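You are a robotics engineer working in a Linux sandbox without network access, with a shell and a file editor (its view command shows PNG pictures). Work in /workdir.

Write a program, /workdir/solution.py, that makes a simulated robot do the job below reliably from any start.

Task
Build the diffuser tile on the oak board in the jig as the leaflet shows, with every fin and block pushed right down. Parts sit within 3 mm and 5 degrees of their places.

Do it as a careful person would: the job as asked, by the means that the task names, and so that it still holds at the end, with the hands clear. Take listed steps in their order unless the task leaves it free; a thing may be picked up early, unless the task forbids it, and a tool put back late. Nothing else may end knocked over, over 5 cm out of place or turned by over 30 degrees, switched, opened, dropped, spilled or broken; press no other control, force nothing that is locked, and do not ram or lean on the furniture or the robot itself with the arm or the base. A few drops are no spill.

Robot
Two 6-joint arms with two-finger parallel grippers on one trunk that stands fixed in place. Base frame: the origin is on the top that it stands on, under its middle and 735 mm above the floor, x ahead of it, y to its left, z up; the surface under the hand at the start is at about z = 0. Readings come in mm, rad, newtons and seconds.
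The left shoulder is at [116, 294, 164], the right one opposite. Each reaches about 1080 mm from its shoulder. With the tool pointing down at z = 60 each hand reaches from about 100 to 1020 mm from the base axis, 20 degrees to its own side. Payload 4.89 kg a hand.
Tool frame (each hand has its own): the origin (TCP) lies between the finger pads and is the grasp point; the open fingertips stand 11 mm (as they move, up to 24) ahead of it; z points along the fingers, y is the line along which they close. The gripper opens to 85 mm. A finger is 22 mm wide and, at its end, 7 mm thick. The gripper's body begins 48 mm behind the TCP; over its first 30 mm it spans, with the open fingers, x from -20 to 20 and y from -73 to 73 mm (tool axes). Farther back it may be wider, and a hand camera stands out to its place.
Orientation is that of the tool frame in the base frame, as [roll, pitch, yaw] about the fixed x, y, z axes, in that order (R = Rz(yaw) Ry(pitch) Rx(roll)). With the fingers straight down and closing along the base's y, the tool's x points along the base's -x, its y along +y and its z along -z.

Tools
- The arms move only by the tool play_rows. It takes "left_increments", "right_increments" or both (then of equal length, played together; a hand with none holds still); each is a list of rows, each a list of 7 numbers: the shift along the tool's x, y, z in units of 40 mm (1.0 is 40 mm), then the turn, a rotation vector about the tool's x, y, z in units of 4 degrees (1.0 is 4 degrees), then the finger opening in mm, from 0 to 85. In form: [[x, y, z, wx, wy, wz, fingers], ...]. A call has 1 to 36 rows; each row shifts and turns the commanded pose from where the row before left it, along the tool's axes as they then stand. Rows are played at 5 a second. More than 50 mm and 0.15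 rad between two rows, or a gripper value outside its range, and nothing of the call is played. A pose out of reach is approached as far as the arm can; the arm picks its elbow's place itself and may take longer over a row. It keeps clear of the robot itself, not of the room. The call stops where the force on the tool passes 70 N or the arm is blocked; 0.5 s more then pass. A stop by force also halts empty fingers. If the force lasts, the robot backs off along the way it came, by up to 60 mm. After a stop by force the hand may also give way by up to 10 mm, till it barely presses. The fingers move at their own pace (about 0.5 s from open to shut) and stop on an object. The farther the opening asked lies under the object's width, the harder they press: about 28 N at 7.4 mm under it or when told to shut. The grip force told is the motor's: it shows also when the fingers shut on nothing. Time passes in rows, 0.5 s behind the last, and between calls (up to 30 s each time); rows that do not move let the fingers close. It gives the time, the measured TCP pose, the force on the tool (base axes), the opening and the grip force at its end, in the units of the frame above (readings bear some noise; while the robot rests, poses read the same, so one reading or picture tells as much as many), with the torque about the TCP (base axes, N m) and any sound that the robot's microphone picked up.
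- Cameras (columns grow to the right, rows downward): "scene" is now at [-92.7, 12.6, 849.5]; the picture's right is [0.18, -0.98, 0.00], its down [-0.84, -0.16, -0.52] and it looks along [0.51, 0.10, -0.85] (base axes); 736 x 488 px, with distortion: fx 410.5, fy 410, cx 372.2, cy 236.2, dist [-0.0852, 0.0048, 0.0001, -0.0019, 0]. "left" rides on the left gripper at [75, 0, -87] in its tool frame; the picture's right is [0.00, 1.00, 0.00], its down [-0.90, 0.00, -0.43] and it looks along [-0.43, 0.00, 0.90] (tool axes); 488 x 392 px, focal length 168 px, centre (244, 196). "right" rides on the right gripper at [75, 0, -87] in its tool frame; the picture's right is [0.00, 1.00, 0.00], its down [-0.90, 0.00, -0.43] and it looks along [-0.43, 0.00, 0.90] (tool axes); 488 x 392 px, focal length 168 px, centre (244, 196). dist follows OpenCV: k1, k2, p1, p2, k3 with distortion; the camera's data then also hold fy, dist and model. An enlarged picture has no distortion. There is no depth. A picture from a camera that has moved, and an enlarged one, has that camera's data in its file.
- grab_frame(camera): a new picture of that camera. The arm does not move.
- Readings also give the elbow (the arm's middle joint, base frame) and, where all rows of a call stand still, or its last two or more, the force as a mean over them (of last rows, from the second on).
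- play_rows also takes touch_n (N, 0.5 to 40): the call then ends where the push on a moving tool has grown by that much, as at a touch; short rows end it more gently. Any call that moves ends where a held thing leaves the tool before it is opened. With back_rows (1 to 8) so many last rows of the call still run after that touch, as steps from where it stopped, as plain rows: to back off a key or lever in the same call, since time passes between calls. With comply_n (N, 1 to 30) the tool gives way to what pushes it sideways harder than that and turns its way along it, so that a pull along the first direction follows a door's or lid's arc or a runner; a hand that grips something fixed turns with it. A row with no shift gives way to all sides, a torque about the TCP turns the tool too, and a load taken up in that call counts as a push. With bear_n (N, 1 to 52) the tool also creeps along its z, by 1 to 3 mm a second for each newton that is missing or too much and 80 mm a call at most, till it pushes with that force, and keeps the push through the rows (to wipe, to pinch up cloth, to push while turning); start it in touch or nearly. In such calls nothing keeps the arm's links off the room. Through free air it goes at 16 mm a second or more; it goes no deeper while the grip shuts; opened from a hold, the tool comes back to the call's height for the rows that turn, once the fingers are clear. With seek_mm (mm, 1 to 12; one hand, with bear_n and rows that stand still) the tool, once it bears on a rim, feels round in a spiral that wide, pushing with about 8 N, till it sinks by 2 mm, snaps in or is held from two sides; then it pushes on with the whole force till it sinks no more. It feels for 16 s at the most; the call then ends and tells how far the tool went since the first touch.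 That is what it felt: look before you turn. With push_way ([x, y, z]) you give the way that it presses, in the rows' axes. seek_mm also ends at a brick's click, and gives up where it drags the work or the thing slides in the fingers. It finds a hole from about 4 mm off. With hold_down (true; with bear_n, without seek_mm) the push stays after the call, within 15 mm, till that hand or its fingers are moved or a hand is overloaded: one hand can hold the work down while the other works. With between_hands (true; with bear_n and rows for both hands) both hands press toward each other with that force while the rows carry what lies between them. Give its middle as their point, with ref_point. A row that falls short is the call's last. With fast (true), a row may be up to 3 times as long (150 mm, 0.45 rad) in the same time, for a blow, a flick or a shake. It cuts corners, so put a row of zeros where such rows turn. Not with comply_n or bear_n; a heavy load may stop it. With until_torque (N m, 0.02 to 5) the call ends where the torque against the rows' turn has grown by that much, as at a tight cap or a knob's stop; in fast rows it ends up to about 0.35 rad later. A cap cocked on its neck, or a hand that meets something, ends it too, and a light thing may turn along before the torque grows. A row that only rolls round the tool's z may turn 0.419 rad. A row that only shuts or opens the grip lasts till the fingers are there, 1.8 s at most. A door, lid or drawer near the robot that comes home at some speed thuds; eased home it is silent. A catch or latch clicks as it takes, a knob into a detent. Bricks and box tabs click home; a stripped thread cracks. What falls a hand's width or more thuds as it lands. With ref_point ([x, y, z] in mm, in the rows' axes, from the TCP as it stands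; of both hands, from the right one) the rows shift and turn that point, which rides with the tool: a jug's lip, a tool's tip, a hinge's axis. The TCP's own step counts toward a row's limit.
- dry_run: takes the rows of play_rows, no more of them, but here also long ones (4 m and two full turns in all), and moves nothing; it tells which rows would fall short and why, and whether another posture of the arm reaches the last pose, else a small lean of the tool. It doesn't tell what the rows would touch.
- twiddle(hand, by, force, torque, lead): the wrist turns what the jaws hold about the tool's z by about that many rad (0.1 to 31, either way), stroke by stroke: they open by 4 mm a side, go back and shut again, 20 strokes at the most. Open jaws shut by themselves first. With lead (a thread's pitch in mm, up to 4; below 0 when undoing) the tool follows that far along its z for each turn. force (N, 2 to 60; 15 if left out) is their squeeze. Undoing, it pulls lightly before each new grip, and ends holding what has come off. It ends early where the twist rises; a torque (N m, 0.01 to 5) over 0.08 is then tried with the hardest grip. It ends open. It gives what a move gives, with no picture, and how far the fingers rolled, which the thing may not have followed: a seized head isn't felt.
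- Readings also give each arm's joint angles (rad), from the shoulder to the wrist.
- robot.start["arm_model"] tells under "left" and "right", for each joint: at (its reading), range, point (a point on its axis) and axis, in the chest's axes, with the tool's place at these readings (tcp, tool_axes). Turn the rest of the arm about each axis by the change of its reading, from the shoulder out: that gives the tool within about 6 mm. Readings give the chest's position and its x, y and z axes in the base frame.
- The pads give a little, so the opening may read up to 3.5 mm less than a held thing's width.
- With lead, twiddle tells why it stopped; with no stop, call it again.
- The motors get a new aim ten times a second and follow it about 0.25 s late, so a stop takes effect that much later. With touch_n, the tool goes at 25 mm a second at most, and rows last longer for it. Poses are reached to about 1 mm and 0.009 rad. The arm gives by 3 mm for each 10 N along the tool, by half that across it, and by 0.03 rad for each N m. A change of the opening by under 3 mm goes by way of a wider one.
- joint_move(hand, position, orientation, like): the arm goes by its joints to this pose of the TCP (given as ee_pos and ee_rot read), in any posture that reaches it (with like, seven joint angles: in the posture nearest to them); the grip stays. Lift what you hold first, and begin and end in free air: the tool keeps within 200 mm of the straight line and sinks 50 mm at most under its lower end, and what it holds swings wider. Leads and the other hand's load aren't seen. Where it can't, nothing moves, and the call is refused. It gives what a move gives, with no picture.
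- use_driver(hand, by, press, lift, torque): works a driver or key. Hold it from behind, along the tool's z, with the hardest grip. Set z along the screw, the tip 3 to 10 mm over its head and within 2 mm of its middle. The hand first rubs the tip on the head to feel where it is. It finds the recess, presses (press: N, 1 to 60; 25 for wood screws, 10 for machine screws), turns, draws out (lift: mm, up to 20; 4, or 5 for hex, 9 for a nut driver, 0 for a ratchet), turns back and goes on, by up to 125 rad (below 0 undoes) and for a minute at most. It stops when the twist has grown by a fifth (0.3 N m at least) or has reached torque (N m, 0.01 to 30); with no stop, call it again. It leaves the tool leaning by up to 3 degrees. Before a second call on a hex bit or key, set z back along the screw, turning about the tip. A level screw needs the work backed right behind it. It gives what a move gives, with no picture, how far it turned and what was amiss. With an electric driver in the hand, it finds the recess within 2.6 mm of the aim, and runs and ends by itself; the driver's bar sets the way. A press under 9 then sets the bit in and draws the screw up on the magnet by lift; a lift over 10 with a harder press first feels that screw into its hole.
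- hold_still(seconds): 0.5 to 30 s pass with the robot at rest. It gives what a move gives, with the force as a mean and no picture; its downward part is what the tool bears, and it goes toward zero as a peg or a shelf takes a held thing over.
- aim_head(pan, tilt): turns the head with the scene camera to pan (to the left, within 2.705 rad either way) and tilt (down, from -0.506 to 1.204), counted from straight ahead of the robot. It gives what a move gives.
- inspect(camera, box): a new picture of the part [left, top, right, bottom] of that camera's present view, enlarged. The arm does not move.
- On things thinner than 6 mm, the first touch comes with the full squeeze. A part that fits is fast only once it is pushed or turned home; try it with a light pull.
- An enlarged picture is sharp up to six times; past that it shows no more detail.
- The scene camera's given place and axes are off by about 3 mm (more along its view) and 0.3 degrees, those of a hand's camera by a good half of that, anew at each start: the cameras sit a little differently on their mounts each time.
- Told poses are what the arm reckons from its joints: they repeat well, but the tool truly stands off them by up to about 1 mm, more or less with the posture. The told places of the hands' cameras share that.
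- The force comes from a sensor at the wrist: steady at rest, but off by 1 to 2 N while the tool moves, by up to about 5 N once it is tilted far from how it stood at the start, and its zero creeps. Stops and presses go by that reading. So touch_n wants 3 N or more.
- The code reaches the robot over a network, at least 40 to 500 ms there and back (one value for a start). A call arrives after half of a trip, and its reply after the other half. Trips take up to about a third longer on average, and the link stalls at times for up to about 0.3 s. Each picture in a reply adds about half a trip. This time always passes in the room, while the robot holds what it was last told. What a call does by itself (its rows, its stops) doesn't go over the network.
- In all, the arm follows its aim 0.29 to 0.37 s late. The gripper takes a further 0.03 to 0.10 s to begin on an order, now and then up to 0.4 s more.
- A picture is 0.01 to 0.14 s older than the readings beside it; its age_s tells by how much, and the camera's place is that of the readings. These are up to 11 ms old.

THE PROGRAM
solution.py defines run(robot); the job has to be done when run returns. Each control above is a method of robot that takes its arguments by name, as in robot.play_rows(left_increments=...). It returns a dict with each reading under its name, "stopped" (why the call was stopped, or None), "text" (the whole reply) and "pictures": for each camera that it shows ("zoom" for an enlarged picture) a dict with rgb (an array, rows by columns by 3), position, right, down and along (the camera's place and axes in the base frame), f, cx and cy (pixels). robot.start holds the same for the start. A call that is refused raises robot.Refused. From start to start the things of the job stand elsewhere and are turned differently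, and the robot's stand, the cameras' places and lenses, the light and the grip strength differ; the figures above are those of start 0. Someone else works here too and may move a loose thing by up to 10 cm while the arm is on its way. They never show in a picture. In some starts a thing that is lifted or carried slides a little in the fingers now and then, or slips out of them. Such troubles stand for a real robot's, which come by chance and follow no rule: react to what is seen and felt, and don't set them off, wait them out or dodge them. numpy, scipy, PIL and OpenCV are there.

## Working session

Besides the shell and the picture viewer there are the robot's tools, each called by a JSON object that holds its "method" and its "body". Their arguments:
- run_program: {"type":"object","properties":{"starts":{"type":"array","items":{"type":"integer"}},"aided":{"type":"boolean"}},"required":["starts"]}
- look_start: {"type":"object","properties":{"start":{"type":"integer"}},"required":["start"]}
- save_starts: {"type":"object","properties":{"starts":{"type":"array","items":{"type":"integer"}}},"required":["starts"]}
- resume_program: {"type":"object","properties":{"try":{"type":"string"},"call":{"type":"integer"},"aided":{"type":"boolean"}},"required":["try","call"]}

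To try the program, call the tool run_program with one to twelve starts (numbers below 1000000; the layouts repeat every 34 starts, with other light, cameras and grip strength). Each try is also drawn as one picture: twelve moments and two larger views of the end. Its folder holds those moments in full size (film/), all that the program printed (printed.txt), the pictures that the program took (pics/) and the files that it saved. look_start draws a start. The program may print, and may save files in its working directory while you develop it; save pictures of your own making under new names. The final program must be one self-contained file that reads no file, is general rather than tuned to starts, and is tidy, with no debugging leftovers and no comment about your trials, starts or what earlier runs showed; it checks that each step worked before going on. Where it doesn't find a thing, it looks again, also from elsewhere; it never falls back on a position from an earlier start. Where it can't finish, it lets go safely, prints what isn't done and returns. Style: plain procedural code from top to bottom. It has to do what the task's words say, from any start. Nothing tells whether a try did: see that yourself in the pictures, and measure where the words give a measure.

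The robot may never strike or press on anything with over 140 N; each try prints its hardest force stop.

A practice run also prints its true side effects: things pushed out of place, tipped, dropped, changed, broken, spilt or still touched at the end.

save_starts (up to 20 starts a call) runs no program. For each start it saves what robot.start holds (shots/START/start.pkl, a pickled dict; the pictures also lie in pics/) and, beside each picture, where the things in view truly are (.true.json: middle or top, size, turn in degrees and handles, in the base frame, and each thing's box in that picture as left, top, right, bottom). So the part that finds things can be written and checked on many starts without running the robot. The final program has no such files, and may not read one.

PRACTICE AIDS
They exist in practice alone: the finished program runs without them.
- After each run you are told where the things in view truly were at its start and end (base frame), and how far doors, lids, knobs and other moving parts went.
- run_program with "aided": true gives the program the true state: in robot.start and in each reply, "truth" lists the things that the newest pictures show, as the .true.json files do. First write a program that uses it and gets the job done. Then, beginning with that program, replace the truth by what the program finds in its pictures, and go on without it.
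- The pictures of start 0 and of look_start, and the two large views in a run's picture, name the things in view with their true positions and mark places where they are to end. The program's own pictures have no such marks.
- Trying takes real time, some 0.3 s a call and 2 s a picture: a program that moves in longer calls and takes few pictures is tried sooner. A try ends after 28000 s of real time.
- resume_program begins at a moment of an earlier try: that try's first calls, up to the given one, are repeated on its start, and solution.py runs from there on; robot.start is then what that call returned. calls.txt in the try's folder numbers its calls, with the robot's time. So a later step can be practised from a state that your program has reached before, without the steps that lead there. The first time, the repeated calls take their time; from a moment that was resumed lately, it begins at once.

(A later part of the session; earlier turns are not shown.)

{"method": "run_program", "body": {"starts": [216,217,218,219,220,221,222,223,224,225,226,227]}}

```text
start 216: the program ran to its end; ended at 714 s after 364 calls; force stops 0; side effects: none; picture: runs/043_start216/film.png
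truly, at the start (base frame, mm): birch fin middle [738.0, 106.0, 29.0], turned -170.0 degrees; walnut fin middle [387.0, 84.0, 26.0], turned -96.0 degrees; birch fin middle [744.0, 70.0, 29.0], turned -170.0 degrees; walnut fin middle [351.0, 88.0, 26.0], turned -96.0 degrees; birch fin middle [751.0, 35.0, 29.0], turned -170.0 degrees; walnut fin middle [316.0, 92.0, 26.0], turned -96.0 degrees; birch fin middle [757.0, 0.0, 29.0], turned -170.0 degrees; walnut fin middle [280.0, 96.0, 26.0], turned -96.0 degrees; medium teal block middle [174.0, 100.0, 23.0], turned 72.0 degrees; short yellow block middle [942.0, 135.0, 13.0], turned 158.0 degrees; tall red block middle [82.0, 170.0, 32.0], turned -177.0 degrees; short yellow block middle [911.0, -50.0, 13.0], turned -149.0 degrees; tall red block middle [216.0, 19.0, 32.0], turned 179.0 degrees; medium teal block middle [89.0, 46.0, 23.0], turned -163.0 degrees; tall red block middle [812.0, 194.0, 32.0], turned 150.0 degrees; medium teal block middle [309.0, 249.0, 23.0], turned -163.0 degrees
truly, at the end (base frame, mm): birch fin middle [530.0, 4.0, 35.0], turned -180.0 degrees; walnut fin middle [601.0, 75.0, 38.0], turned -90.0 degrees; birch fin middle [530.0, 51.0, 35.0], turned -180.0 degrees; walnut fin middle [554.0, 75.0, 38.0], turned -90.0 degrees; birch fin middle [530.0, 98.0, 35.0], turned -180.0 degrees; walnut fin middle [507.0, 75.0, 38.0], turned -90.0 degrees; birch fin middle [530.0, 145.0, 35.0], turned -180.0 degrees; walnut fin middle [460.0, 75.0, 38.0], turned -90.0 degrees; medium teal block middle [483.0, 74.0, 41.0], turned 90.0 degrees; short yellow block middle [578.0, 75.0, 31.0], turned 90.0 degrees; tall red block middle [578.0, 122.0, 50.0], turned -180.0 degrees; short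 yellow block middle [483.0, 122.0, 31.0], turned -180.0 degrees; tall red block middle [531.0, 75.0, 50.0], turned -180.0 degrees; medium teal block middle [529.0, 122.0, 41.0], turned -90.0 degrees; tall red block middle [483.0, 27.0, 50.0], turned 90.0 degrees; medium teal block middle [577.0, 28.0, 41.0], turned -180.0 degrees
The tile is built.

start 217: the program ran to its end; ended at 793 s after 403 calls; force stops 0; side effects: none; picture: runs/043_start217/film.png
truly, at the start (base frame, mm): birch fin middle [787.0, 83.0, 29.0], turned 152.0 degrees; walnut fin middle [360.0, 215.0, 26.0], turned -87.0 degrees; birch fin middle [770.0, 51.0, 29.0], turned 152.0 degrees; walnut fin middle [324.0, 213.0, 26.0], turned -87.0 degrees; birch fin middle [753.0, 20.0, 29.0], turned 152.0 degrees; walnut fin middle [288.0, 212.0, 26.0], turned -87.0 degrees; birch fin middle [736.0, -12.0, 29.0], turned 152.0 degrees; walnut fin middle [252.0, 210.0, 26.0], turned -87.0 degrees; medium teal block middle [312.0, 6.0, 23.0], turned 174.0 degrees; short yellow block middle [844.0, 206.0, 13.0], turned -175.0 degrees; tall red block middle [63.0, 75.0, 32.0], turned 11.0 degrees; short yellow block middle [950.0, -18.0, 13.0], turned 169.0 degrees; tall red block middle [307.0, 85.0, 32.0], turned -145.0 degrees; medium teal block middle [167.0, 104.0, 23.0], turned -172.0 degrees; tall red block middle [964.0, 79.0, 32.0], turned 61.0 degrees; medium teal block middle [188.0, 260.0, 23.0], turned -169.0 degrees
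truly, at the end (base frame, mm): birch fin middle [530.0, 4.0, 35.0], turned 0.0 degrees; walnut fin middle [601.0, 75.0, 38.0], turned -90.0 degrees; birch fin middle [530.0, 146.0, 35.0], turned 180.0 degrees; walnut fin middle [554.0, 75.0, 38.0], turned -90.0 degrees; birch fin middle [530.0, 99.0, 35.0], turned 180.0 degrees; walnut fin middle [507.0, 75.0, 38.0], turned -90.0 degrees; birch fin middle [530.0, 51.0, 35.0], turned 180.0 degrees; walnut fin middle [460.0, 75.0, 38.0], turned -90.0 degrees; medium teal block middle [577.0, 28.0, 41.0], turned -90.0 degrees; short yellow block middle [531.0, 28.0, 31.0], turned 180.0 degrees; tall red block middle [530.0, 75.0, 50.0], turned 0.0 degrees; short yellow block middle [483.0, 122.0, 31.0], turned 90.0 degrees; tall red block middle [483.0, 27.0, 50.0], turned 180.0 degrees; medium teal block middle [483.0, 75.0, 41.0], turned -180.0 degrees; tall red block middle [577.0, 122.0, 50.0], turned 0.0 degrees; medium teal block middle [530.0, 122.0, 41.0], turned -180.0 degrees
red block of the back row: the red part slipped out of the fingers
The tile is built.

start 218: the program ran to its end; ended at 834 s after 408 calls; force stops 0; side effects: none; picture: runs/043_start218/film.png
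truly, at the start (base frame, mm): birch fin middle [798.0, 246.0, 29.0], turned 148.0 degrees; walnut fin middle [358.0, 131.0, 26.0], turned -91.0 degrees; birch fin middle [779.0, 215.0, 29.0], turned 148.0 degrees; walnut fin middle [322.0, 132.0, 26.0], turned -91.0 degrees; birch fin middle [760.0, 185.0, 29.0], turned 148.0 degrees; walnut fin middle [286.0, 132.0, 26.0], turned -91.0 degrees; birch fin middle [741.0, 154.0, 29.0], turned 148.0 degrees; walnut fin middle [250.0, 133.0, 26.0], turned -91.0 degrees; medium teal block middle [322.0, -16.0, 23.0], turned -144.0 degrees; short yellow block middle [926.0, 112.0, 13.0], turned -147.0 degrees; tall red block middle [119.0, 96.0, 32.0], turned 166.0 degrees; short yellow block middle [936.0, 6.0, 13.0], turned -161.0 degrees; tall red block middle [232.0, -8.0, 32.0], turned 88.0 degrees; medium teal block middle [164.0, 24.0, 23.0], turned 177.0 degrees; tall red block middle [823.0, 59.0, 32.0], turned -158.0 degrees; medium teal block middle [189.0, 245.0, 23.0], turned -180.0 degrees
truly, at the end (base frame, mm): birch fin middle [530.0, 145.0, 35.0], turned 180.0 degrees; walnut fin middle [601.0, 75.0, 38.0], turned -90.0 degrees; birch fin middle [530.0, 98.0, 35.0], turned 180.0 degrees; walnut fin middle [554.0, 75.0, 38.0], turned -90.0 degrees; birch fin middle [530.0, 51.0, 35.0], turned 180.0 degrees; walnut fin middle [507.0, 75.0, 38.0], turned -90.0 degrees; birch fin middle [530.0, 4.0, 35.0], turned 0.0 degrees; walnut fin middle [460.0, 75.0, 38.0], turned -90.0 degrees; medium teal block middle [483.0, 74.0, 41.0], turned 180.0 degrees; short yellow block middle [578.0, 74.0, 31.0], turned 180.0 degrees; tall red block middle [577.0, 121.0, 50.0], turned 180.0 degrees; short yellow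 block middle [483.0, 122.0, 31.0], turned -180.0 degrees; tall red block middle [530.0, 75.0, 50.0], turned 90.0 degrees; medium teal block middle [577.0, 28.0, 41.0], turned -90.0 degrees; tall red block middle [483.0, 28.0, 50.0], turned 180.0 degrees; medium teal block middle [530.0, 122.0, 41.0], turned 180.0 degrees
teal block of the back row: the fingers did not close on the teal part
The tile is built.

start 219: the program ran to its end; ended at 783 s after 370 calls; force stops 0; side effects: none; picture: runs/043_start219/film.png
truly, at the start (base frame, mm): birch fin middle [801.0, 254.0, 29.0], turned 178.0 degrees; walnut fin middle [415.0, 154.0, 26.0], turned -75.0 degrees; birch fin middle [800.0, 218.0, 29.0], turned 178.0 degrees; walnut fin middle [381.0, 145.0, 26.0], turned -75.0 degrees; birch fin middle [799.0, 182.0, 29.0], turned 178.0 degrees; walnut fin middle [346.0, 135.0, 26.0], turned -75.0 degrees; birch fin middle [798.0, 146.0, 29.0], turned 178.0 degrees; walnut fin middle [311.0, 126.0, 26.0], turned -75.0 degrees; medium teal block middle [243.0, 82.0, 23.0], turned -175.0 degrees; short yellow block middle [874.0, 62.0, 13.0], turned -152.0 degrees; tall red block middle [153.0, 145.0, 32.0], turned 175.0 degrees; short yellow block middle [948.0, 40.0, 13.0], turned -168.0 degrees; tall red block middle [240.0, -4.0, 32.0], turned -75.0 degrees; medium teal block middle [139.0, 21.0, 23.0], turned -173.0 degrees; tall red block middle [1026.0, 26.0, 32.0], turned 136.0 degrees; medium teal block middle [350.0, 270.0, 23.0], turned 177.0 degrees
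truly, at the end (base frame, mm): birch fin middle [580.0, 146.0, 35.0], turned 180.0 degrees; walnut fin middle [651.0, 75.0, 38.0], turned -90.0 degrees; birch fin middle [580.0, 99.0, 35.0], turned 180.0 degrees; walnut fin middle [604.0, 75.0, 38.0], turned -90.0 degrees; birch fin middle [580.0, 52.0, 35.0], turned 180.0 degrees; walnut fin middle [557.0, 75.0, 38.0], turned -90.0 degrees; birch fin middle [580.0, 5.0, 35.0], turned 180.0 degrees; walnut fin middle [509.0, 75.0, 38.0], turned -90.0 degrees; medium teal block middle [533.0, 75.0, 41.0], turned 180.0 degrees; short yellow block middle [580.0, 28.0, 31.0], turned -180.0 degrees; tall red block middle [580.0, 76.0, 50.0], turned -180.0 degrees; short yellow block middle [533.0, 123.0, 31.0], turned 90.0 degrees; tall red block middle [532.0, 28.0, 50.0], turned -90.0 degrees; medium teal block middle [580.0, 122.0, 41.0], turned -90.0 degrees; tall red block middle [628.0, 123.0, 50.0], turned 90.0 degrees; medium teal block middle [627.0, 28.0, 41.0], turned 180.0 degrees
The tile is built.

start 220: the program ran to its end; ended at 1473 s after 631 calls; force stops 0; side effects: none; picture: runs/043_start220/film.png
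truly, at the start (base frame, mm): birch fin middle [733.0, 117.0, 29.0], turned -166.0 degrees; walnut fin middle [382.0, 62.0, 26.0], turned -93.0 degrees; birch fin middle [741.0, 82.0, 29.0], turned -166.0 degrees; walnut fin middle [347.0, 64.0, 26.0], turned -93.0 degrees; birch fin middle [750.0, 47.0, 29.0], turned -166.0 degrees; walnut fin middle [311.0, 66.0, 26.0], turned -93.0 degrees; birch fin middle [759.0, 12.0, 29.0], turned -166.0 degrees; walnut fin middle [275.0, 68.0, 26.0], turned -93.0 degrees; medium teal block middle [281.0, 209.0, 23.0], turned -144.0 degrees; short yellow block middle [947.0, 183.0, 13.0], turned -151.0 degrees; tall red block middle [87.0, 138.0, 32.0], turned 94.0 degrees; short yellow block middle [924.0, -47.0, 13.0], turned 173.0 degrees; tall red block middle [214.0, 12.0, 32.0], turned 137.0 degrees; medium teal block middle [115.0, 20.0, 23.0], turned -157.0 degrees; tall red block middle [887.0, 80.0, 32.0], turned 164.0 degrees; medium teal block middle [202.0, 178.0, 23.0], turned -176.0 degrees
truly, at the end (base frame, mm): birch fin middle [530.0, 145.0, 35.0], turned -180.0 degrees; walnut fin middle [601.0, 75.0, 38.0], turned -90.0 degrees; birch fin middle [530.0, 98.0, 35.0], turned 180.0 degrees; walnut fin middle [554.0, 75.0, 38.0], turned -90.0 degrees; birch fin middle [530.0, 51.0, 35.0], turned 180.0 degrees; walnut fin middle [506.0, 75.0, 38.0], turned -90.0 degrees; birch fin middle [530.0, 4.0, 35.0], turned 180.0 degrees; walnut fin middle [460.0, 75.0, 38.0], turned -90.0 degrees; medium teal block middle [577.0, 28.0, 41.0], turned 180.0 degrees; short yellow block middle [578.0, 74.0, 31.0], turned 180.0 degrees; tall red block middle [530.0, 75.0, 50.0], turned 90.0 degrees; short yellow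 block middle [483.0, 122.0, 31.0], turned 90.0 degrees; tall red block middle [483.0, 27.0, 50.0], turned 90.0 degrees; medium teal block middle [530.0, 122.0, 41.0], turned -90.0 degrees; tall red block middle [578.0, 122.0, 50.0], turned 179.0 degrees; medium teal block middle [483.0, 75.0, 41.0], turned -179.0 degrees
birch fin 1: the birch part slipped out of the fingers
birch fin 1: stopped in row 1 (left hand): the held thing left the tool; the commanded pose is now the measured one
birch fin 3: the fingers did not close on the birch part
birch fin 3: the fingers did not close on the birch part
birch fin 3: the fingers did not close on the birch part
birch fin 3: the fingers did not close on the birch part
birch fin 3: the fingers did not close on the birch part
birch fin 3: the fingers did not close on the birch part
yellow block of the front row: the fingers did not close on the yellow part
red block of the front row: the red part slipped out of the fingers
The tile is built.

start 221: the program ran to its end; ended at 877 s after 388 calls; force stops 0; side effects: none; picture: runs/043_start221/film.png
truly, at the start (base frame, mm): birch fin middle [778.0, 78.0, 29.0], turned 160.0 degrees; walnut fin middle [387.0, 167.0, 26.0], turned -107.0 degrees; birch fin middle [766.0, 45.0, 29.0], turned 160.0 degrees; walnut fin middle [352.0, 177.0, 26.0], turned -107.0 degrees; birch fin middle [753.0, 11.0, 29.0], turned 160.0 degrees; walnut fin middle [318.0, 188.0, 26.0], turned -107.0 degrees; birch fin middle [741.0, -23.0, 29.0], turned 160.0 degrees; walnut fin middle [283.0, 199.0, 26.0], turned -107.0 degrees; medium teal block middle [164.0, 123.0, 23.0], turned -161.0 degrees; short yellow block middle [911.0, 234.0, 13.0], turned 158.0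 degrees; tall red block middle [75.0, 99.0, 32.0], turned 107.0 degrees; short yellow block middle [948.0, -17.0, 13.0], turned 168.0 degrees; tall red block middle [292.0, 48.0, 32.0], turned -166.0 degrees; medium teal block middle [108.0, 10.0, 23.0], turned -174.0 degrees; tall red block middle [985.0, 82.0, 32.0], turned -125.0 degrees; medium teal block middle [208.0, 222.0, 23.0], turned 118.0 degrees
truly, at the end (base frame, mm): birch fin middle [530.0, 145.0, 35.0], turned -180.0 degrees; walnut fin middle [507.0, 75.0, 38.0], turned -90.0 degrees; birch fin middle [531.0, 98.0, 35.0], turned 180.0 degrees; walnut fin middle [460.0, 75.0, 38.0], turned -90.0 degrees; birch fin middle [531.0, 51.0, 35.0], turned -180.0 degrees; walnut fin middle [601.0, 75.0, 38.0], turned -90.0 degrees; birch fin middle [531.0, 4.0, 35.0], turned 180.0 degrees; walnut fin middle [554.0, 75.0, 38.0], turned -90.0 degrees; medium teal block middle [578.0, 28.0, 41.0], turned -180.0 degrees; short yellow block middle [530.0, 27.0, 31.0], turned 180.0 degrees; tall red block middle [530.0, 75.0, 50.0], turned 180.0 degrees; short yellow block middle [483.0, 122.0, 31.0], turned 91.0 degrees; tall red block middle [483.0, 28.0, 50.0], turned -180.0 degrees; medium teal block middle [484.0, 75.0, 41.0], turned -90.0 degrees; tall red block middle [577.0, 121.0, 50.0], turned -180.0 degrees; medium teal block middle [531.0, 122.0, 41.0], turned 90.0 degrees
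The tile is built.

start 222: the program ran to its end; ended at 922 s after 438 calls; force stops 0; side effects: none; picture: runs/043_start222/film.png
truly, at the start (base frame, mm): birch fin middle [748.0, 176.0, 29.0], turned 171.0 degrees; walnut fin middle [384.0, 101.0, 26.0], turned -77.0 degrees; birch fin middle [742.0, 140.0, 29.0], turned 171.0 degrees; walnut fin middle [349.0, 93.0, 26.0], turned -77.0 degrees; birch fin middle [736.0, 104.0, 29.0], turned 171.0 degrees; walnut fin middle [314.0, 85.0, 26.0], turned -77.0 degrees; birch fin middle [731.0, 69.0, 29.0], turned 171.0 degrees; walnut fin middle [279.0, 77.0, 26.0], turned -77.0 degrees; medium teal block middle [205.0, 101.0, 23.0], turned 172.0 degrees; short yellow block middle [851.0, 242.0, 13.0], turned -176.0 degrees; tall red block middle [120.0, 111.0, 32.0], turned 148.0 degrees; short yellow block middle [905.0, 14.0, 13.0], turned 158.0 degrees; tall red block middle [208.0, 18.0, 32.0], turned -175.0 degrees; medium teal block middle [115.0, -10.0, 23.0], turned -109.0 degrees; tall red block middle [919.0, 88.0, 32.0], turned 164.0 degrees; medium teal block middle [238.0, 281.0, 23.0], turned 141.0 degrees
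truly, at the end (base frame, mm): birch fin middle [530.0, 145.0, 35.0], turned 180.0 degrees; walnut fin middle [554.0, 75.0, 38.0], turned -90.0 degrees; birch fin middle [530.0, 98.0, 35.0], turned 180.0 degrees; walnut fin middle [601.0, 75.0, 38.0], turned -90.0 degrees; birch fin middle [530.0, 51.0, 35.0], turned 180.0 degrees; walnut fin middle [507.0, 75.0, 38.0], turned -90.0 degrees; birch fin middle [530.0, 4.0, 35.0], turned 180.0 degrees; walnut fin middle [460.0, 75.0, 38.0], turned -90.0 degrees; medium teal block middle [578.0, 28.0, 41.0], turned 179.0 degrees; short yellow block middle [531.0, 28.0, 31.0], turned 180.0 degrees; tall red block middle [531.0, 75.0, 50.0], turned 180.0 degrees; short yellow block middle [484.0, 122.0, 31.0], turned 90.0 degrees; tall red block middle [483.0, 28.0, 50.0], turned -180.0 degrees; medium teal block middle [530.0, 122.0, 41.0], turned 90.0 degrees; tall red block middle [578.0, 122.0, 50.0], turned 90.0 degrees; medium teal block middle [483.0, 75.0, 41.0], turned 89.0 degrees
birch fin 3: the birch part slipped out of the fingers
walnut fin 1: the walnut part slipped out of the fingers
walnut fin 1: stopped in row 1 (left hand): the held thing left the tool; the commanded pose is now the measured one
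The tile is built.

start 223: the program ran to its end; ended at 870 s after 392 calls; force stops 0; side effects: none; picture: runs/043_start223/film.png
truly, at the start (base frame, mm): birch fin middle [795.0, 75.0, 29.0], turned 168.0 degrees; walnut fin middle [384.0, 149.0, 26.0], turned -73.0 degrees; birch fin middle [788.0, 39.0, 29.0], turned 168.0 degrees; walnut fin middle [349.0, 139.0, 26.0], turned -73.0 degrees; birch fin middle [781.0, 4.0, 29.0], turned 168.0 degrees; walnut fin middle [315.0, 128.0, 26.0], turned -73.0 degrees; birch fin middle [774.0, -31.0, 29.0], turned 168.0 degrees; walnut fin middle [280.0, 118.0, 26.0], turned -73.0 degrees; medium teal block middle [197.0, 80.0, 23.0], turned -173.0 degrees; short yellow block middle [895.0, 190.0, 13.0], turned -147.0 degrees; tall red block middle [134.0, 112.0, 32.0], turned -8.0 degrees; short yellow block middle [906.0, -23.0, 13.0], turned 163.0 degrees; tall red block middle [204.0, 18.0, 32.0], turned -89.0 degrees; medium teal block middle [121.0, 8.0, 23.0], turned 162.0 degrees; tall red block middle [999.0, -52.0, 32.0], turned -37.0 degrees; medium teal block middle [272.0, 274.0, 23.0], turned -173.0 degrees
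truly, at the end (base frame, mm): birch fin middle [530.0, 145.0, 35.0], turned 180.0 degrees; walnut fin middle [507.0, 75.0, 38.0], turned -90.0 degrees; birch fin middle [530.0, 98.0, 35.0], turned -180.0 degrees; walnut fin middle [460.0, 75.0, 38.0], turned -90.0 degrees; birch fin middle [530.0, 51.0, 35.0], turned 180.0 degrees; walnut fin middle [601.0, 75.0, 38.0], turned -90.0 degrees; birch fin middle [530.0, 4.0, 35.0], turned 180.0 degrees; walnut fin middle [554.0, 75.0, 38.0], turned -90.0 degrees; medium teal block middle [578.0, 28.0, 41.0], turned 180.0 degrees; short yellow block middle [530.0, 27.0, 31.0], turned 180.0 degrees; tall red block middle [530.0, 75.0, 50.0], turned 0.0 degrees; short yellow block middle [483.0, 121.0, 31.0], turned 90.0 degrees; tall red block middle [483.0, 27.0, 50.0], turned -90.0 degrees; medium teal block middle [483.0, 74.0, 41.0], turned -90.0 degrees; tall red block middle [578.0, 122.0, 50.0], turned -90.0 degrees; medium teal block middle [530.0, 121.0, 41.0], turned 180.0 degrees
walnut fin 3: the walnut part slipped out of the fingers
The tile is built.

start 224: the program ran to its end; ended at 758 s after 360 calls; force stops 0; side effects: none; picture: runs/043_start224/film.png
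truly, at the start (base frame, mm): birch fin middle [820.0, 139.0, 29.0], turned 165.0 degrees; walnut fin middle [446.0, 160.0, 26.0], turned -97.0 degrees; birch fin middle [810.0, 104.0, 29.0], turned 165.0 degrees; walnut fin middle [410.0, 164.0, 26.0], turned -97.0 degrees; birch fin middle [801.0, 70.0, 29.0], turned 165.0 degrees; walnut fin middle [375.0, 168.0, 26.0], turned -97.0 degrees; birch fin middle [792.0, 35.0, 29.0], turned 165.0 degrees; walnut fin middle [339.0, 173.0, 26.0], turned -97.0 degrees; medium teal block middle [233.0, 98.0, 23.0], turned -171.0 degrees; short yellow block middle [837.0, 299.0, 13.0], turned 152.0 degrees; tall red block middle [128.0, 89.0, 32.0], turned 165.0 degrees; short yellow block middle [928.0, 35.0, 13.0], turned 153.0 degrees; tall red block middle [235.0, 0.0, 32.0], turned -156.0 degrees; medium teal block middle [135.0, -2.0, 23.0], turned -155.0 degrees; tall red block middle [882.0, -38.0, 32.0], turned -81.0 degrees; medium teal block middle [257.0, 235.0, 23.0], turned 43.0 degrees
truly, at the end (base frame, mm): birch fin middle [580.0, 146.0, 35.0], turned 180.0 degrees; walnut fin middle [557.0, 75.0, 38.0], turned -90.0 degrees; birch fin middle [580.0, 98.0, 35.0], turned 180.0 degrees; walnut fin middle [510.0, 75.0, 38.0], turned -90.0 degrees; birch fin middle [580.0, 51.0, 35.0], turned 180.0 degrees; walnut fin middle [651.0, 75.0, 38.0], turned -90.0 degrees; birch fin middle [580.0, 5.0, 35.0], turned 180.0 degrees; walnut fin middle [604.0, 75.0, 38.0], turned -90.0 degrees; medium teal block middle [628.0, 28.0, 41.0], turned 180.0 degrees; short yellow block middle [581.0, 28.0, 31.0], turned 90.0 degrees; tall red block middle [580.0, 74.0, 50.0], turned -180.0 degrees; short yellow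 block middle [534.0, 122.0, 31.0], turned 90.0 degrees; tall red block middle [533.0, 28.0, 50.0], turned -90.0 degrees; medium teal block middle [580.0, 122.0, 41.0], turned -90.0 degrees; tall red block middle [627.0, 121.0, 50.0], turned 0.0 degrees; medium teal block middle [533.0, 75.0, 41.0], turned 1.0 degrees
The tile is built.

start 225: the program ran to its end; ended at 964 s after 488 calls; force stops 0; side effects: none; picture: runs/043_start225/film.png
truly, at the start (base frame, mm): birch fin middle [185.0, 351.0, 29.0], turned -95.0 degrees; walnut fin middle [233.0, -29.0, 26.0], turned -8.0 degrees; birch fin middle [220.0, 347.0, 29.0], turned -95.0 degrees; walnut fin middle [228.0, -64.0, 26.0], turned -8.0 degrees; birch fin middle [256.0, 344.0, 29.0], turned -95.0 degrees; walnut fin middle [223.0, -100.0, 26.0], turned -8.0 degrees; birch fin middle [292.0, 341.0, 29.0], turned -95.0 degrees; walnut fin middle [218.0, -136.0, 26.0], turned -8.0 degrees; medium teal block middle [297.0, -228.0, 23.0], turned -71.0 degrees; short yellow block middle [322.0, 469.0, 13.0], turned -60.0 degrees; tall red block middle [308.0, -322.0, 32.0], turned -101.0 degrees; short yellow block middle [413.0, 508.0, 13.0], turned -90.0 degrees; tall red block middle [373.0, -157.0, 32.0], turned -92.0 degrees; medium teal block middle [397.0, -286.0, 23.0], turned -59.0 degrees; tall red block middle [376.0, 397.0, 32.0], turned -86.0 degrees; medium teal block middle [184.0, -209.0, 23.0], turned -91.0 degrees
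truly, at the end (base frame, mm): birch fin middle [255.0, 130.0, 35.0], turned -90.0 degrees; walnut fin middle [325.0, 201.0, 38.0], turned 0.0 degrees; birch fin middle [302.0, 130.0, 35.0], turned -90.0 degrees; walnut fin middle [325.0, 153.0, 38.0], turned 0.0 degrees; birch fin middle [349.0, 130.0, 35.0], turned -90.0 degrees; walnut fin middle [325.0, 106.0, 38.0], turned 0.0 degrees; birch fin middle [396.0, 130.0, 35.0], turned -90.0 degrees; walnut fin middle [325.0, 59.0, 38.0], turned 0.0 degrees; medium teal block middle [372.0, 177.0, 41.0], turned 0.0 degrees; short yellow block middle [325.0, 177.0, 31.0], turned -90.0 degrees; tall red block middle [278.0, 176.0, 50.0], turned 0.0 degrees; short yellow block middle [373.0, 130.0, 31.0], turned -180.0 degrees; tall red block middle [325.0, 129.0, 50.0], turned -90.0 degrees; medium teal block middle [325.0, 83.0, 41.0], turned 90.0 degrees; tall red block middle [373.0, 83.0, 50.0], turned -90.0 degrees; medium teal block middle [278.0, 130.0, 41.0], turned -90.0 degrees
birch fin 3: the birch part slipped out of the fingers
birch fin 3: stopped in row 1 (right hand): the held thing left the tool; the commanded pose is now the measured one
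teal block of the middle row: the teal part slipped out of the fingers
teal block of the middle row: stopped in row 1 (right hand): the held thing left the tool; the commanded pose is now the measured one
teal block of the middle row: the teal part slipped out of the fingers
teal block of the middle row: stopped in row 2 (right hand): the held thing left the tool; the commanded pose is now the measured one
The tile is built.

start 226: the program ran to its end; ended at 892 s after 429 calls; force stops 0; side effects: none; picture: runs/043_start226/film.png
truly, at the start (base frame, mm): birch fin middle [746.0, 162.0, 29.0], turned -178.0 degrees; walnut fin middle [387.0, 83.0, 26.0], turned -96.0 degrees; birch fin middle [747.0, 126.0, 29.0], turned -178.0 degrees; walnut fin middle [351.0, 87.0, 26.0], turned -96.0 degrees; birch fin middle [748.0, 90.0, 29.0], turned -178.0 degrees; walnut fin middle [315.0, 91.0, 26.0], turned -96.0 degrees; birch fin middle [749.0, 55.0, 29.0], turned -178.0 degrees; walnut fin middle [279.0, 95.0, 26.0], turned -96.0 degrees; medium teal block middle [179.0, 100.0, 23.0], turned 168.0 degrees; short yellow block middle [956.0, 176.0, 13.0], turned -142.0 degrees; tall red block middle [117.0, 93.0, 32.0], turned -175.0 degrees; short yellow block middle [892.0, -67.0, 13.0], turned 146.0 degrees; tall red block middle [208.0, 17.0, 32.0], turned -80.0 degrees; medium teal block middle [140.0, 13.0, 23.0], turned -161.0 degrees; tall red block middle [907.0, 108.0, 32.0], turned -173.0 degrees; medium teal block middle [333.0, 302.0, 23.0], turned -152.0 degrees
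truly, at the end (base frame, mm): birch fin middle [530.0, 145.0, 35.0], turned -180.0 degrees; walnut fin middle [601.0, 75.0, 38.0], turned -90.0 degrees; birch fin middle [530.0, 98.0, 35.0], turned -180.0 degrees; walnut fin middle [554.0, 75.0, 38.0], turned -90.0 degrees; birch fin middle [530.0, 51.0, 35.0], turned -180.0 degrees; walnut fin middle [507.0, 74.0, 38.0], turned -90.0 degrees; birch fin middle [530.0, 4.0, 35.0], turned -180.0 degrees; walnut fin middle [460.0, 74.0, 38.0], turned -90.0 degrees; medium teal block middle [483.0, 74.0, 41.0], turned -90.0 degrees; short yellow block middle [483.0, 122.0, 31.0], turned 180.0 degrees; tall red block middle [530.0, 74.0, 50.0], turned -180.0 degrees; short yellow block middle [577.0, 75.0, 31.0], turned 90.0 degrees; tall red block middle [484.0, 28.0, 50.0], turned -90.0 degrees; medium teal block middle [530.0, 122.0, 41.0], turned -90.0 degrees; tall red block middle [577.0, 121.0, 50.0], turned -179.0 degrees; medium teal block middle [577.0, 28.0, 41.0], turned -180.0 degrees
red block of the back row: the red part slipped out of the fingers
yellow block of the middle row: the yellow part slipped out of the fingers
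The tile is built.

start 227: the program ran to its end; ended at 742 s after 377 calls; force stops 0; side effects: none; picture: runs/043_start227/film.png
truly, at the start (base frame, mm): birch fin middle [742.0, 158.0, 29.0], turned -176.0 degrees; walnut fin middle [369.0, 169.0, 26.0], turned -70.0 degrees; birch fin middle [744.0, 122.0, 29.0], turned -176.0 degrees; walnut fin middle [335.0, 156.0, 26.0], turned -70.0 degrees; birch fin middle [746.0, 86.0, 29.0], turned -176.0 degrees; walnut fin middle [302.0, 144.0, 26.0], turned -70.0 degrees; birch fin middle [749.0, 50.0, 29.0], turned -176.0 degrees; walnut fin middle [268.0, 131.0, 26.0], turned -70.0 degrees; medium teal block middle [228.0, -22.0, 23.0], turned -175.0 degrees; short yellow block middle [880.0, 223.0, 13.0], turned 147.0 degrees; tall red block middle [75.0, 115.0, 32.0], turned -174.0 degrees; short yellow block middle [932.0, 71.0, 13.0], turned 169.0 degrees; tall red block middle [291.0, -6.0, 32.0], turned 168.0 degrees; medium teal block middle [151.0, 12.0, 23.0], turned 64.0 degrees; tall red block middle [1023.0, 53.0, 32.0], turned 44.0 degrees; medium teal block middle [156.0, 117.0, 23.0], turned -153.0 degrees
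truly, at the end (base frame, mm): birch fin middle [530.0, 145.0, 35.0], turned 180.0 degrees; walnut fin middle [601.0, 75.0, 38.0], turned -90.0 degrees; birch fin middle [530.0, 98.0, 35.0], turned -180.0 degrees; walnut fin middle [554.0, 75.0, 38.0], turned -90.0 degrees; birch fin middle [530.0, 4.0, 35.0], turned 180.0 degrees; walnut fin middle [506.0, 75.0, 38.0], turned -90.0 degrees; birch fin middle [530.0, 51.0, 35.0], turned 180.0 degrees; walnut fin middle [460.0, 75.0, 38.0], turned -90.0 degrees; medium teal block middle [483.0, 75.0, 41.0], turned 180.0 degrees; short yellow block middle [530.0, 28.0, 31.0], turned 90.0 degrees; tall red block middle [530.0, 74.0, 50.0], turned -180.0 degrees; short yellow block middle [483.0, 122.0, 31.0], turned 90.0 degrees; tall red block middle [483.0, 28.0, 50.0], turned -180.0 degrees; medium teal block middle [577.0, 28.0, 41.0], turned 90.0 degrees; tall red block middle [578.0, 122.0, 50.0], turned 0.0 degrees; medium teal block middle [530.0, 122.0, 41.0], turned -90.0 degrees
yellow block of the front row: the fingers did not close on the yellow part
The tile is built.
```

```bash
cd /workdir && ls runs/043_start216 runs/043_start216/film; ls runs/043_start216/pics | tail -4; python -c "
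from PIL import Image
print(Image.open('runs/043_start216/film.png').size)"
```

```text
runs/043_start216:
calls.txt
film
film.png
pics
printed.txt
solution.py

runs/043_start216/film:
00_0s.png
01_34s.png
02_78s.png
03_115s.png
04_145s.png
05_180s.png
06_224s.png
07_287s.png
08_356s.png
09_471s.png
10_584s.png
11_714s.png
373_zoom.json
373_zoom.png
390_zoom.json
390_zoom.png
(1280, 1000)
```

View /workdir/runs/043_start220/film.png

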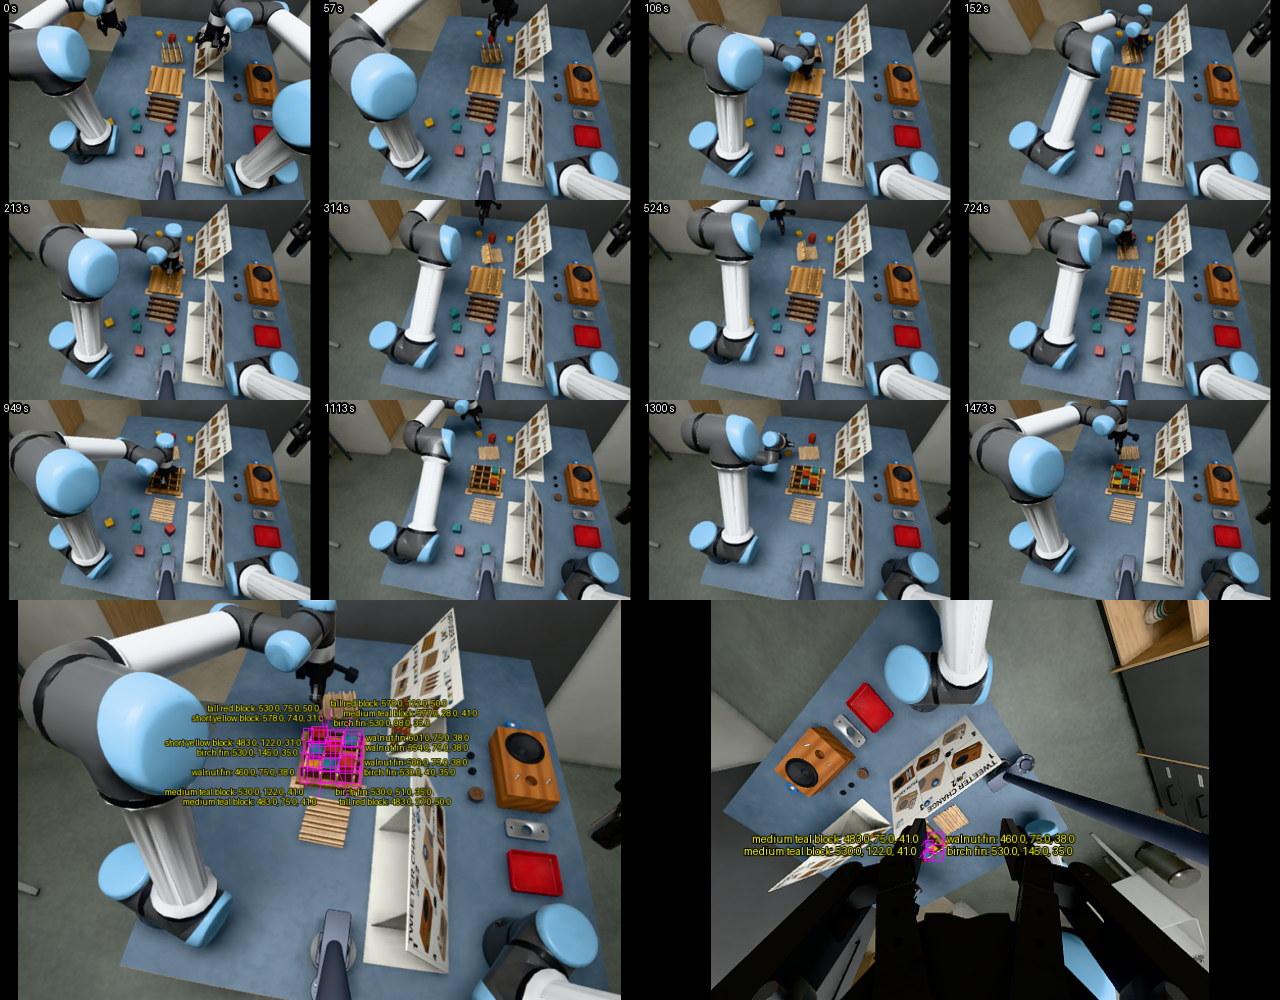

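```bash
cd /workdir && md5sum solution.py w/final_a.py && wc -l solution.py && ls runs | tail -15 && ls runs/043_start216 runs/043_start216/film && ls runs/043_start216/pics | tail -8 && cat w/sheet.py
```

```text
a78b87d95110a9294bb9c5fd6f510ab9  solution.py
a78b87d95110a9294bb9c5fd6f510ab9  w/final_a.py
1623 solution.py
040_start6042
041_start6032
042_start6032
043_start216
043_start217
043_start218
043_start219
043_start220
043_start221
043_start222
043_start223
043_start224
043_start225
043_start226
043_start227
runs/043_start216:
calls.txt
film
film.png
pics
printed.txt
solution.py

runs/043_start216/film:
00_0s.png
01_34s.png
02_78s.png
03_115s.png
04_145s.png
05_180s.png
06_224s.png
07_287s.png
08_356s.png
09_471s.png
10_584s.png
11_714s.png
339_zoom.json
339_zoom.png
359_zoom.json
359_zoom.png
373_zoom.json
373_zoom.png
390_zoom.json
390_zoom.png
import sys,cv2,numpy as np,pickle
def sheet(ims,out,cols=3,w=490):
    res=[]
    for k,im in ims:
        h=int(w*0.8); s=min(w/im.shape[1],h/im.shape[0])
        im=cv2.resize(im,None,fx=s,fy=s,interpolation=cv2.INTER_AREA if s<1 else cv2.INTER_CUBIC)
        c=np.zeros((h,w,3),np.uint8); c[:im.shape[0],:im.shape[1]]=im[:h,:w]
        cv2.putText(c,str(k),(5,20),0,0.6,(255,0,255),2); res.append(c)
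    while len(res)%cols: res.append(np.zeros_like(res[0]))
    cv2.imwrite(out,np.vstack([np.hstack(res[i:i+cols]) for i in range(0,len(res),cols)]))
if __name__=='__main__':
    P=pickle.load(open(sys.argv[1]+'/pics.pkl','rb'))
    idx=eval(sys.argv[2]); cols=int(sys.argv[3]); w=int(sys.argv[4])
    sheet([(f"{i} {P[i].get('tag','')}",P[i]['rgb'][:,:,::-1]) for i in idx if i<len(P)],'/workdir/w/a.png',cols,w)
```

```bash
cd /workdir && sed -n 1,200p solution.py
```

```text
"""Builds the diffuser tile: birch fins, walnut fins, then the blocks row by row from the back.

Lengths are in mm and angles in rad. A pose is a 4 x 4 matrix, in the base frame unless it is said otherwise.
The board's own x runs along its grooves to the right, and its y to the back, as the leaflet shows it.
A thing has a kind, a pose (the middle of its underside) and corners. The job record holds all that is known so far.
"""
import itertools
from types import SimpleNamespace as Record

import cv2
import numpy as np
from scipy.optimize import least_squares
from scipy.spatial.transform import Rotation

ROWS = {"back": ("teal", "yellow", "red"), "middle": ("yellow", "red", "teal"), "front": ("red", "teal", "yellow")}
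SIZE = {"birch": (167, 6, 46), "walnut": (167, 6, 40),
        "yellow": (40, 40, 26), "teal": (40, 40, 46), "red": (40, 40, 64)}
FINS, BLOCKS = ("birch", "walnut"), ("yellow", "teal", "red")
PITCH, BOARD_TOP, LATTICE_TOP, GROOVE_DEPTH = 47, 18, 58, 6
RACK_PITCH, RACK_FLOOR, RACK_TOP = 36, 6, 16
LANES, RACK_LANES = (np.arange(4) - 1.5) * PITCH, (np.arange(4) - 1.5) * RACK_PITCH
# The room: a door stands just beyond the table's left end, at this x of the board; elsewhere an elbow may overhang it.
DOOR, TABLE_BEHIND, ROOM_BEHIND = -672, 190, 340


class Setback(Exception):
    """A step did not work."""


# ---------------------------------------------------------------- geometry

DOWN = np.diag([-1.0, 1.0, -1.0, 1.0])


def shift(x, y, z):
    pose = np.eye(4)
    pose[:3, 3] = x, y, z
    return pose


def turn(x, y, z):
    pose = np.eye(4)
    pose[:3, :3] = Rotation.from_rotvec([x, y, z]).as_matrix()
    return pose


def raised(pose, by):
    return shift(0, 0, by) @ pose


def spot(x, y, z, yaw):
    return shift(x, y, z) @ turn(0, 0, yaw)


def inverse(pose):
    return np.linalg.inv(pose)


def carry(pose, points):
    return points @ pose[:3, :3].T + pose[:3, 3]


def twist(pose):
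    return Rotation.from_matrix(pose[:3, :3]).as_rotvec()


def yaw_of(pose):
    return np.arctan2(pose[1, 0], pose[0, 0])


def distance(a, b):
    return np.linalg.norm(a[:2, 3] - b[:2, 3])


def between(a, b, share):
    step = inverse(a) @ b
    return a @ shift(*share * step[:3, 3]) @ turn(*share * twist(step))


def grid(*axes):
    return np.stack(np.meshgrid(*axes, indexing="ij"), -1).reshape(-1, len(axes)).astype(float)


def without(things, thing):
    return [other for other in things if other is not thing]


def box(length, width, height):
    """The corners of a box whose origin is the middle of its underside."""
    return grid([-length / 2, length / 2], [-width / 2, width / 2], [0, height])


# ---------------------------------------------------------------- the arms and the room they need
# A posture is (heading, reach, height, pitch, lean, roll): the wrist's place in the arm's plane and its three angles.

SIDE = {"left": 1, "right": -1}
OTHER = {"left": "right", "right": "left"}
UPPER_ARM, FOREARM, WRIST_LINK, WRIST_OFFSET, HAND = 425, 392, 100, 134, 242
AMPLE, SHOULDER_HEIGHT = 50, 164
TRUNK_BALLS, LINK_BALLS = 10, 26
LEAFLET = np.array([[x, y, z] for x in (-210, 210) for y, z in ((-97, 0), (54, 265), (97, 0))], float)
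# Directions along which the outer bounds of convex things are taken; the last ones are square to a leaflet's slopes.
WAYS = np.vstack([np.delete(grid(*[(-1, 0, 1)] * 3), 13, 0), grid((-1, 0, 1), [-0.87], [0.495]), [[0, 0.987, 0.16]]])
WAYS /= np.linalg.norm(WAYS, axis=1, keepdims=True)
# Balls (x, y, z, radius) that fill the post of the robot's head.
POST = np.vstack([grid([0], [0], (10, 35), [52]), grid([0], [0], [70], [32]),
                  grid(np.linspace(-115, 56, 12), (-16, 16), [100], [19]),
                  np.linspace((-10, 0, 125, 27), (-145, 0, 720, 27), 24), [(-135, 0, 780, 70), (-100, 0, 850, 75)]])


def shoulder(hand):
    return np.array([60.0, 420.0 * SIDE[hand], SHOULDER_HEIGHT])


def fingertip(opening):
    """How far the fingertips stand ahead of the TCP."""
    return np.interp(opening, (0, 28, 40, 60, 85), (24, 23.7, 22.5, 19, 11))


def posture_of(hand, tool):
    x, y, z = tool[:3, 3] - HAND * tool[:3, 2] - shoulder(hand)
    reach = np.sqrt(max(x * x + y * y - WRIST_OFFSET ** 2, 1))
    heading = (np.arctan2(y, x) + SIDE[hand] * np.arctan2(WRIST_OFFSET, reach) + np.pi) % (2 * np.pi) - np.pi
    angles = Rotation.from_matrix((turn(0, 0, -heading) @ tool @ DOWN)[:3, :3]).as_euler("YXZ")
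    return np.array([heading, reach, z, *angles])


def skeleton(hand, postures):
    """For many postures: points along the arm, the tool's poses, and the angle that the tightest joint has to spare."""
    heading, reach, height, pitch, lean, roll = postures.T
    out, rise = reach - WRIST_LINK * np.cos(pitch), height + WRIST_LINK * np.sin(pitch)
    stretch = (out ** 2 + rise ** 2 - UPPER_ARM ** 2 - FOREARM ** 2) / (2 * UPPER_ARM * FOREARM)
    elbow = np.arccos(np.clip(stretch, -1, 1))
    lift = np.arctan2(out, rise) - np.arctan2(FOREARM * np.sin(elbow), UPPER_ARM + FOREARM * np.cos(elbow))
    joints = np.stack([heading, lift, elbow, lift + elbow - pitch, lean, roll], 1)
    spare = np.minimum(joints - (-2.9, -1.6, 0.22, -1.1, -1.1, -3.04), (2.9, 1.9, 2.72, 4.7, 1.1, 3.04) - joints).min(1)
    plane = Rotation.from_rotvec(np.outer(heading, (0, 0, 1)))
    knee = UPPER_ARM * np.sin(lift), UPPER_ARM * np.cos(lift)
    stations = [(0, 0, 0), (0, 0, 142), (*knee, 138), (*knee, 7), (out, rise, 7), (out, rise, WRIST_OFFSET),
                (reach, height, WRIST_OFFSET)]
    points = [shoulder(hand) + plane.apply(np.stack(np.broadcast_arrays(d, -SIDE[hand] * n, z, heading)[:3], 1))
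              for d, z, n in stations]
    tools = np.tile(np.eye(4), (len(postures), 1, 1))
    tools[:, :3, :3] = (plane * Rotation.from_euler("YXZ", postures[:, 3:])).as_matrix() @ DOWN[:3, :3]
    tools[:, :3, 3] = points[-1] + HAND * tools[:, :3, 2]
    return points, tools, spare


def hand_balls(opening, load):
    """Balls (x, y, z, radius) in the tool's frame that fill the hand and what it holds."""
    tip, side = fingertip(opening), opening / 2
    balls = [grid((-7, 0, 7), (-side - 4, side + 4), (tip - 4, tip - 12), [5]),
             grid((-6, 6), (-side - 5, side + 5), (tip - 22, tip - 32), [7]),
             grid([0], (-side - 12, side + 12), [tip - 52], [18]), grid([0], (-50, 50), [-66], [24]),
             grid([0], [0], (-88, -125, -165, -205), [42]), [(80, 0, -98, 30)]]
    if load:
        length, width, height = SIZE[load.part.kind]
        points = grid(np.linspace(-length / 2, length / 2, 7), (-width / 2, width / 2), (0, height))
        balls.append(np.c_[carry(load.pose, points), np.full(len(points), 2)])
    return np.vstack(balls)


def arm_balls(hand, postures, opening, load=None):
    """Centres and radii of balls that fill the arm; the first TRUNK_BALLS are its shoulder and upper arm."""
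    points, tools, spare = skeleton(hand, postures)
    links = ((2, 64), (8, 54), (3, 60), (8, 44), (3, 48), (2, 48))
    centres = [a + (b - a) * (k + 1) / count
               for a, b, (count, _) in zip(points, points[1:], links) for k in range(count)]
    radii = [radius for count, radius in links for _ in range(count)]
    held = hand_balls(opening, load)
    carried = np.einsum("nij,mj->nmi", tools[:, :3, :3], held[:, :3]) + tools[:, None, :3, 3]
    return np.concatenate([np.stack(centres, 1), carried], 1), np.r_[radii, held[:, 3]], spare


def pedestal(hand):
    return grid(*shoulder(hand)[:2, None], (20, 65, 115, SHOULDER_HEIGHT), [72])


def standing_balls(job, hand):
    centres, radii, _ = arm_balls(hand, posture_of(hand, job.aim[hand])[None], job.opening[hand])
    return np.c_[centres[0], radii]


def ball_gaps(centres, radii, others, other_radii):
    apart = np.linalg.norm(centres[:, :, None] - others[..., None, :, :], axis=-1)
    return (apart - radii[:, None] - other_radii).min((1, 2))


def beyond(thing, points):
    """How far points, given in a thing's own frame, lie outside it."""
    return (points @ WAYS.T - (thing.corners @ WAYS.T).max(0)).max(-1)


def clearance(job, hand, postures, opening, load=None, skip=None, berth=None):
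    """The least gap around the arm in each posture, up to AMPLE; the other arm counts only if it is given a berth."""
    centres, radii, spare = arm_balls(hand, postures, opening, load)
    gaps = np.minimum(np.minimum(centres[..., 2], centres[..., 0] + job.room_behind) - radii, AMPLE)
    all_radii = np.broadcast_to(radii, gaps.shape)
    for thing in job.fixtures + job.parts:
        if thing is not skip and not (load and thing is load.part):
```

```bash
cd /workdir && python3 -c "
import cv2,glob
for f in sorted(glob.glob('runs/043_start*/film.png'))[:2]:
    print(f,cv2.imread(f).shape)
for f in sorted(glob.glob('runs/043_start*/film/11_*.png'))[:2]:
    print(f,cv2.imread(f).shape)
"; for d in runs/043_start*; do echo $d; tail -3 $d/printed.txt; done; ls shots | wc -l; ls shots | head -50 | tr '\n' ' '
```

```text
runs/043_start216/film.png (1000, 1280, 3)
runs/043_start217/film.png (1000, 1280, 3)
runs/043_start216/film/11_714s.png (400, 640, 3)
runs/043_start217/film/11_793s.png (400, 640, 3)
runs/043_start216
The tile is built.
runs/043_start217
red block of the back row: the red part slipped out of the fingers
The tile is built.
runs/043_start218
teal block of the back row: the fingers did not close on the teal part
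The tile is built.
runs/043_start219
The tile is built.
runs/043_start220
yellow block of the front row: the fingers did not close on the yellow part
red block of the front row: the red part slipped out of the fingers
The tile is built.
runs/043_start221
The tile is built.
runs/043_start222
walnut fin 1: the walnut part slipped out of the fingers
walnut fin 1: stopped in row 1 (left hand): the held thing left the tool; the commanded pose is now the measured one
The tile is built.
runs/043_start223
walnut fin 3: the walnut part slipped out of the fingers
The tile is built.
runs/043_start224
The tile is built.
runs/043_start225
teal block of the middle row: the teal part slipped out of the fingers
teal block of the middle row: stopped in row 2 (right hand): the held thing left the tool; the commanded pose is now the measured one
The tile is built.
runs/043_start226
red block of the back row: the red part slipped out of the fingers
yellow block of the middle row: the yellow part slipped out of the fingers
The tile is built.
runs/043_start227
yellow block of the front row: the fingers did not close on the yellow part
The tile is built.
134
0 1 10 11 12 13 14 15 16 17 18 19 2 20 21 22 23 24 25 26 27 28 29 3 30 31 32 33 4 5 5000 5001 5002 5003 5004 5005 5006 5007 5008 5009 5010 5011 5012 5013 5014 5015 5016 5017 5018 5019 
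```

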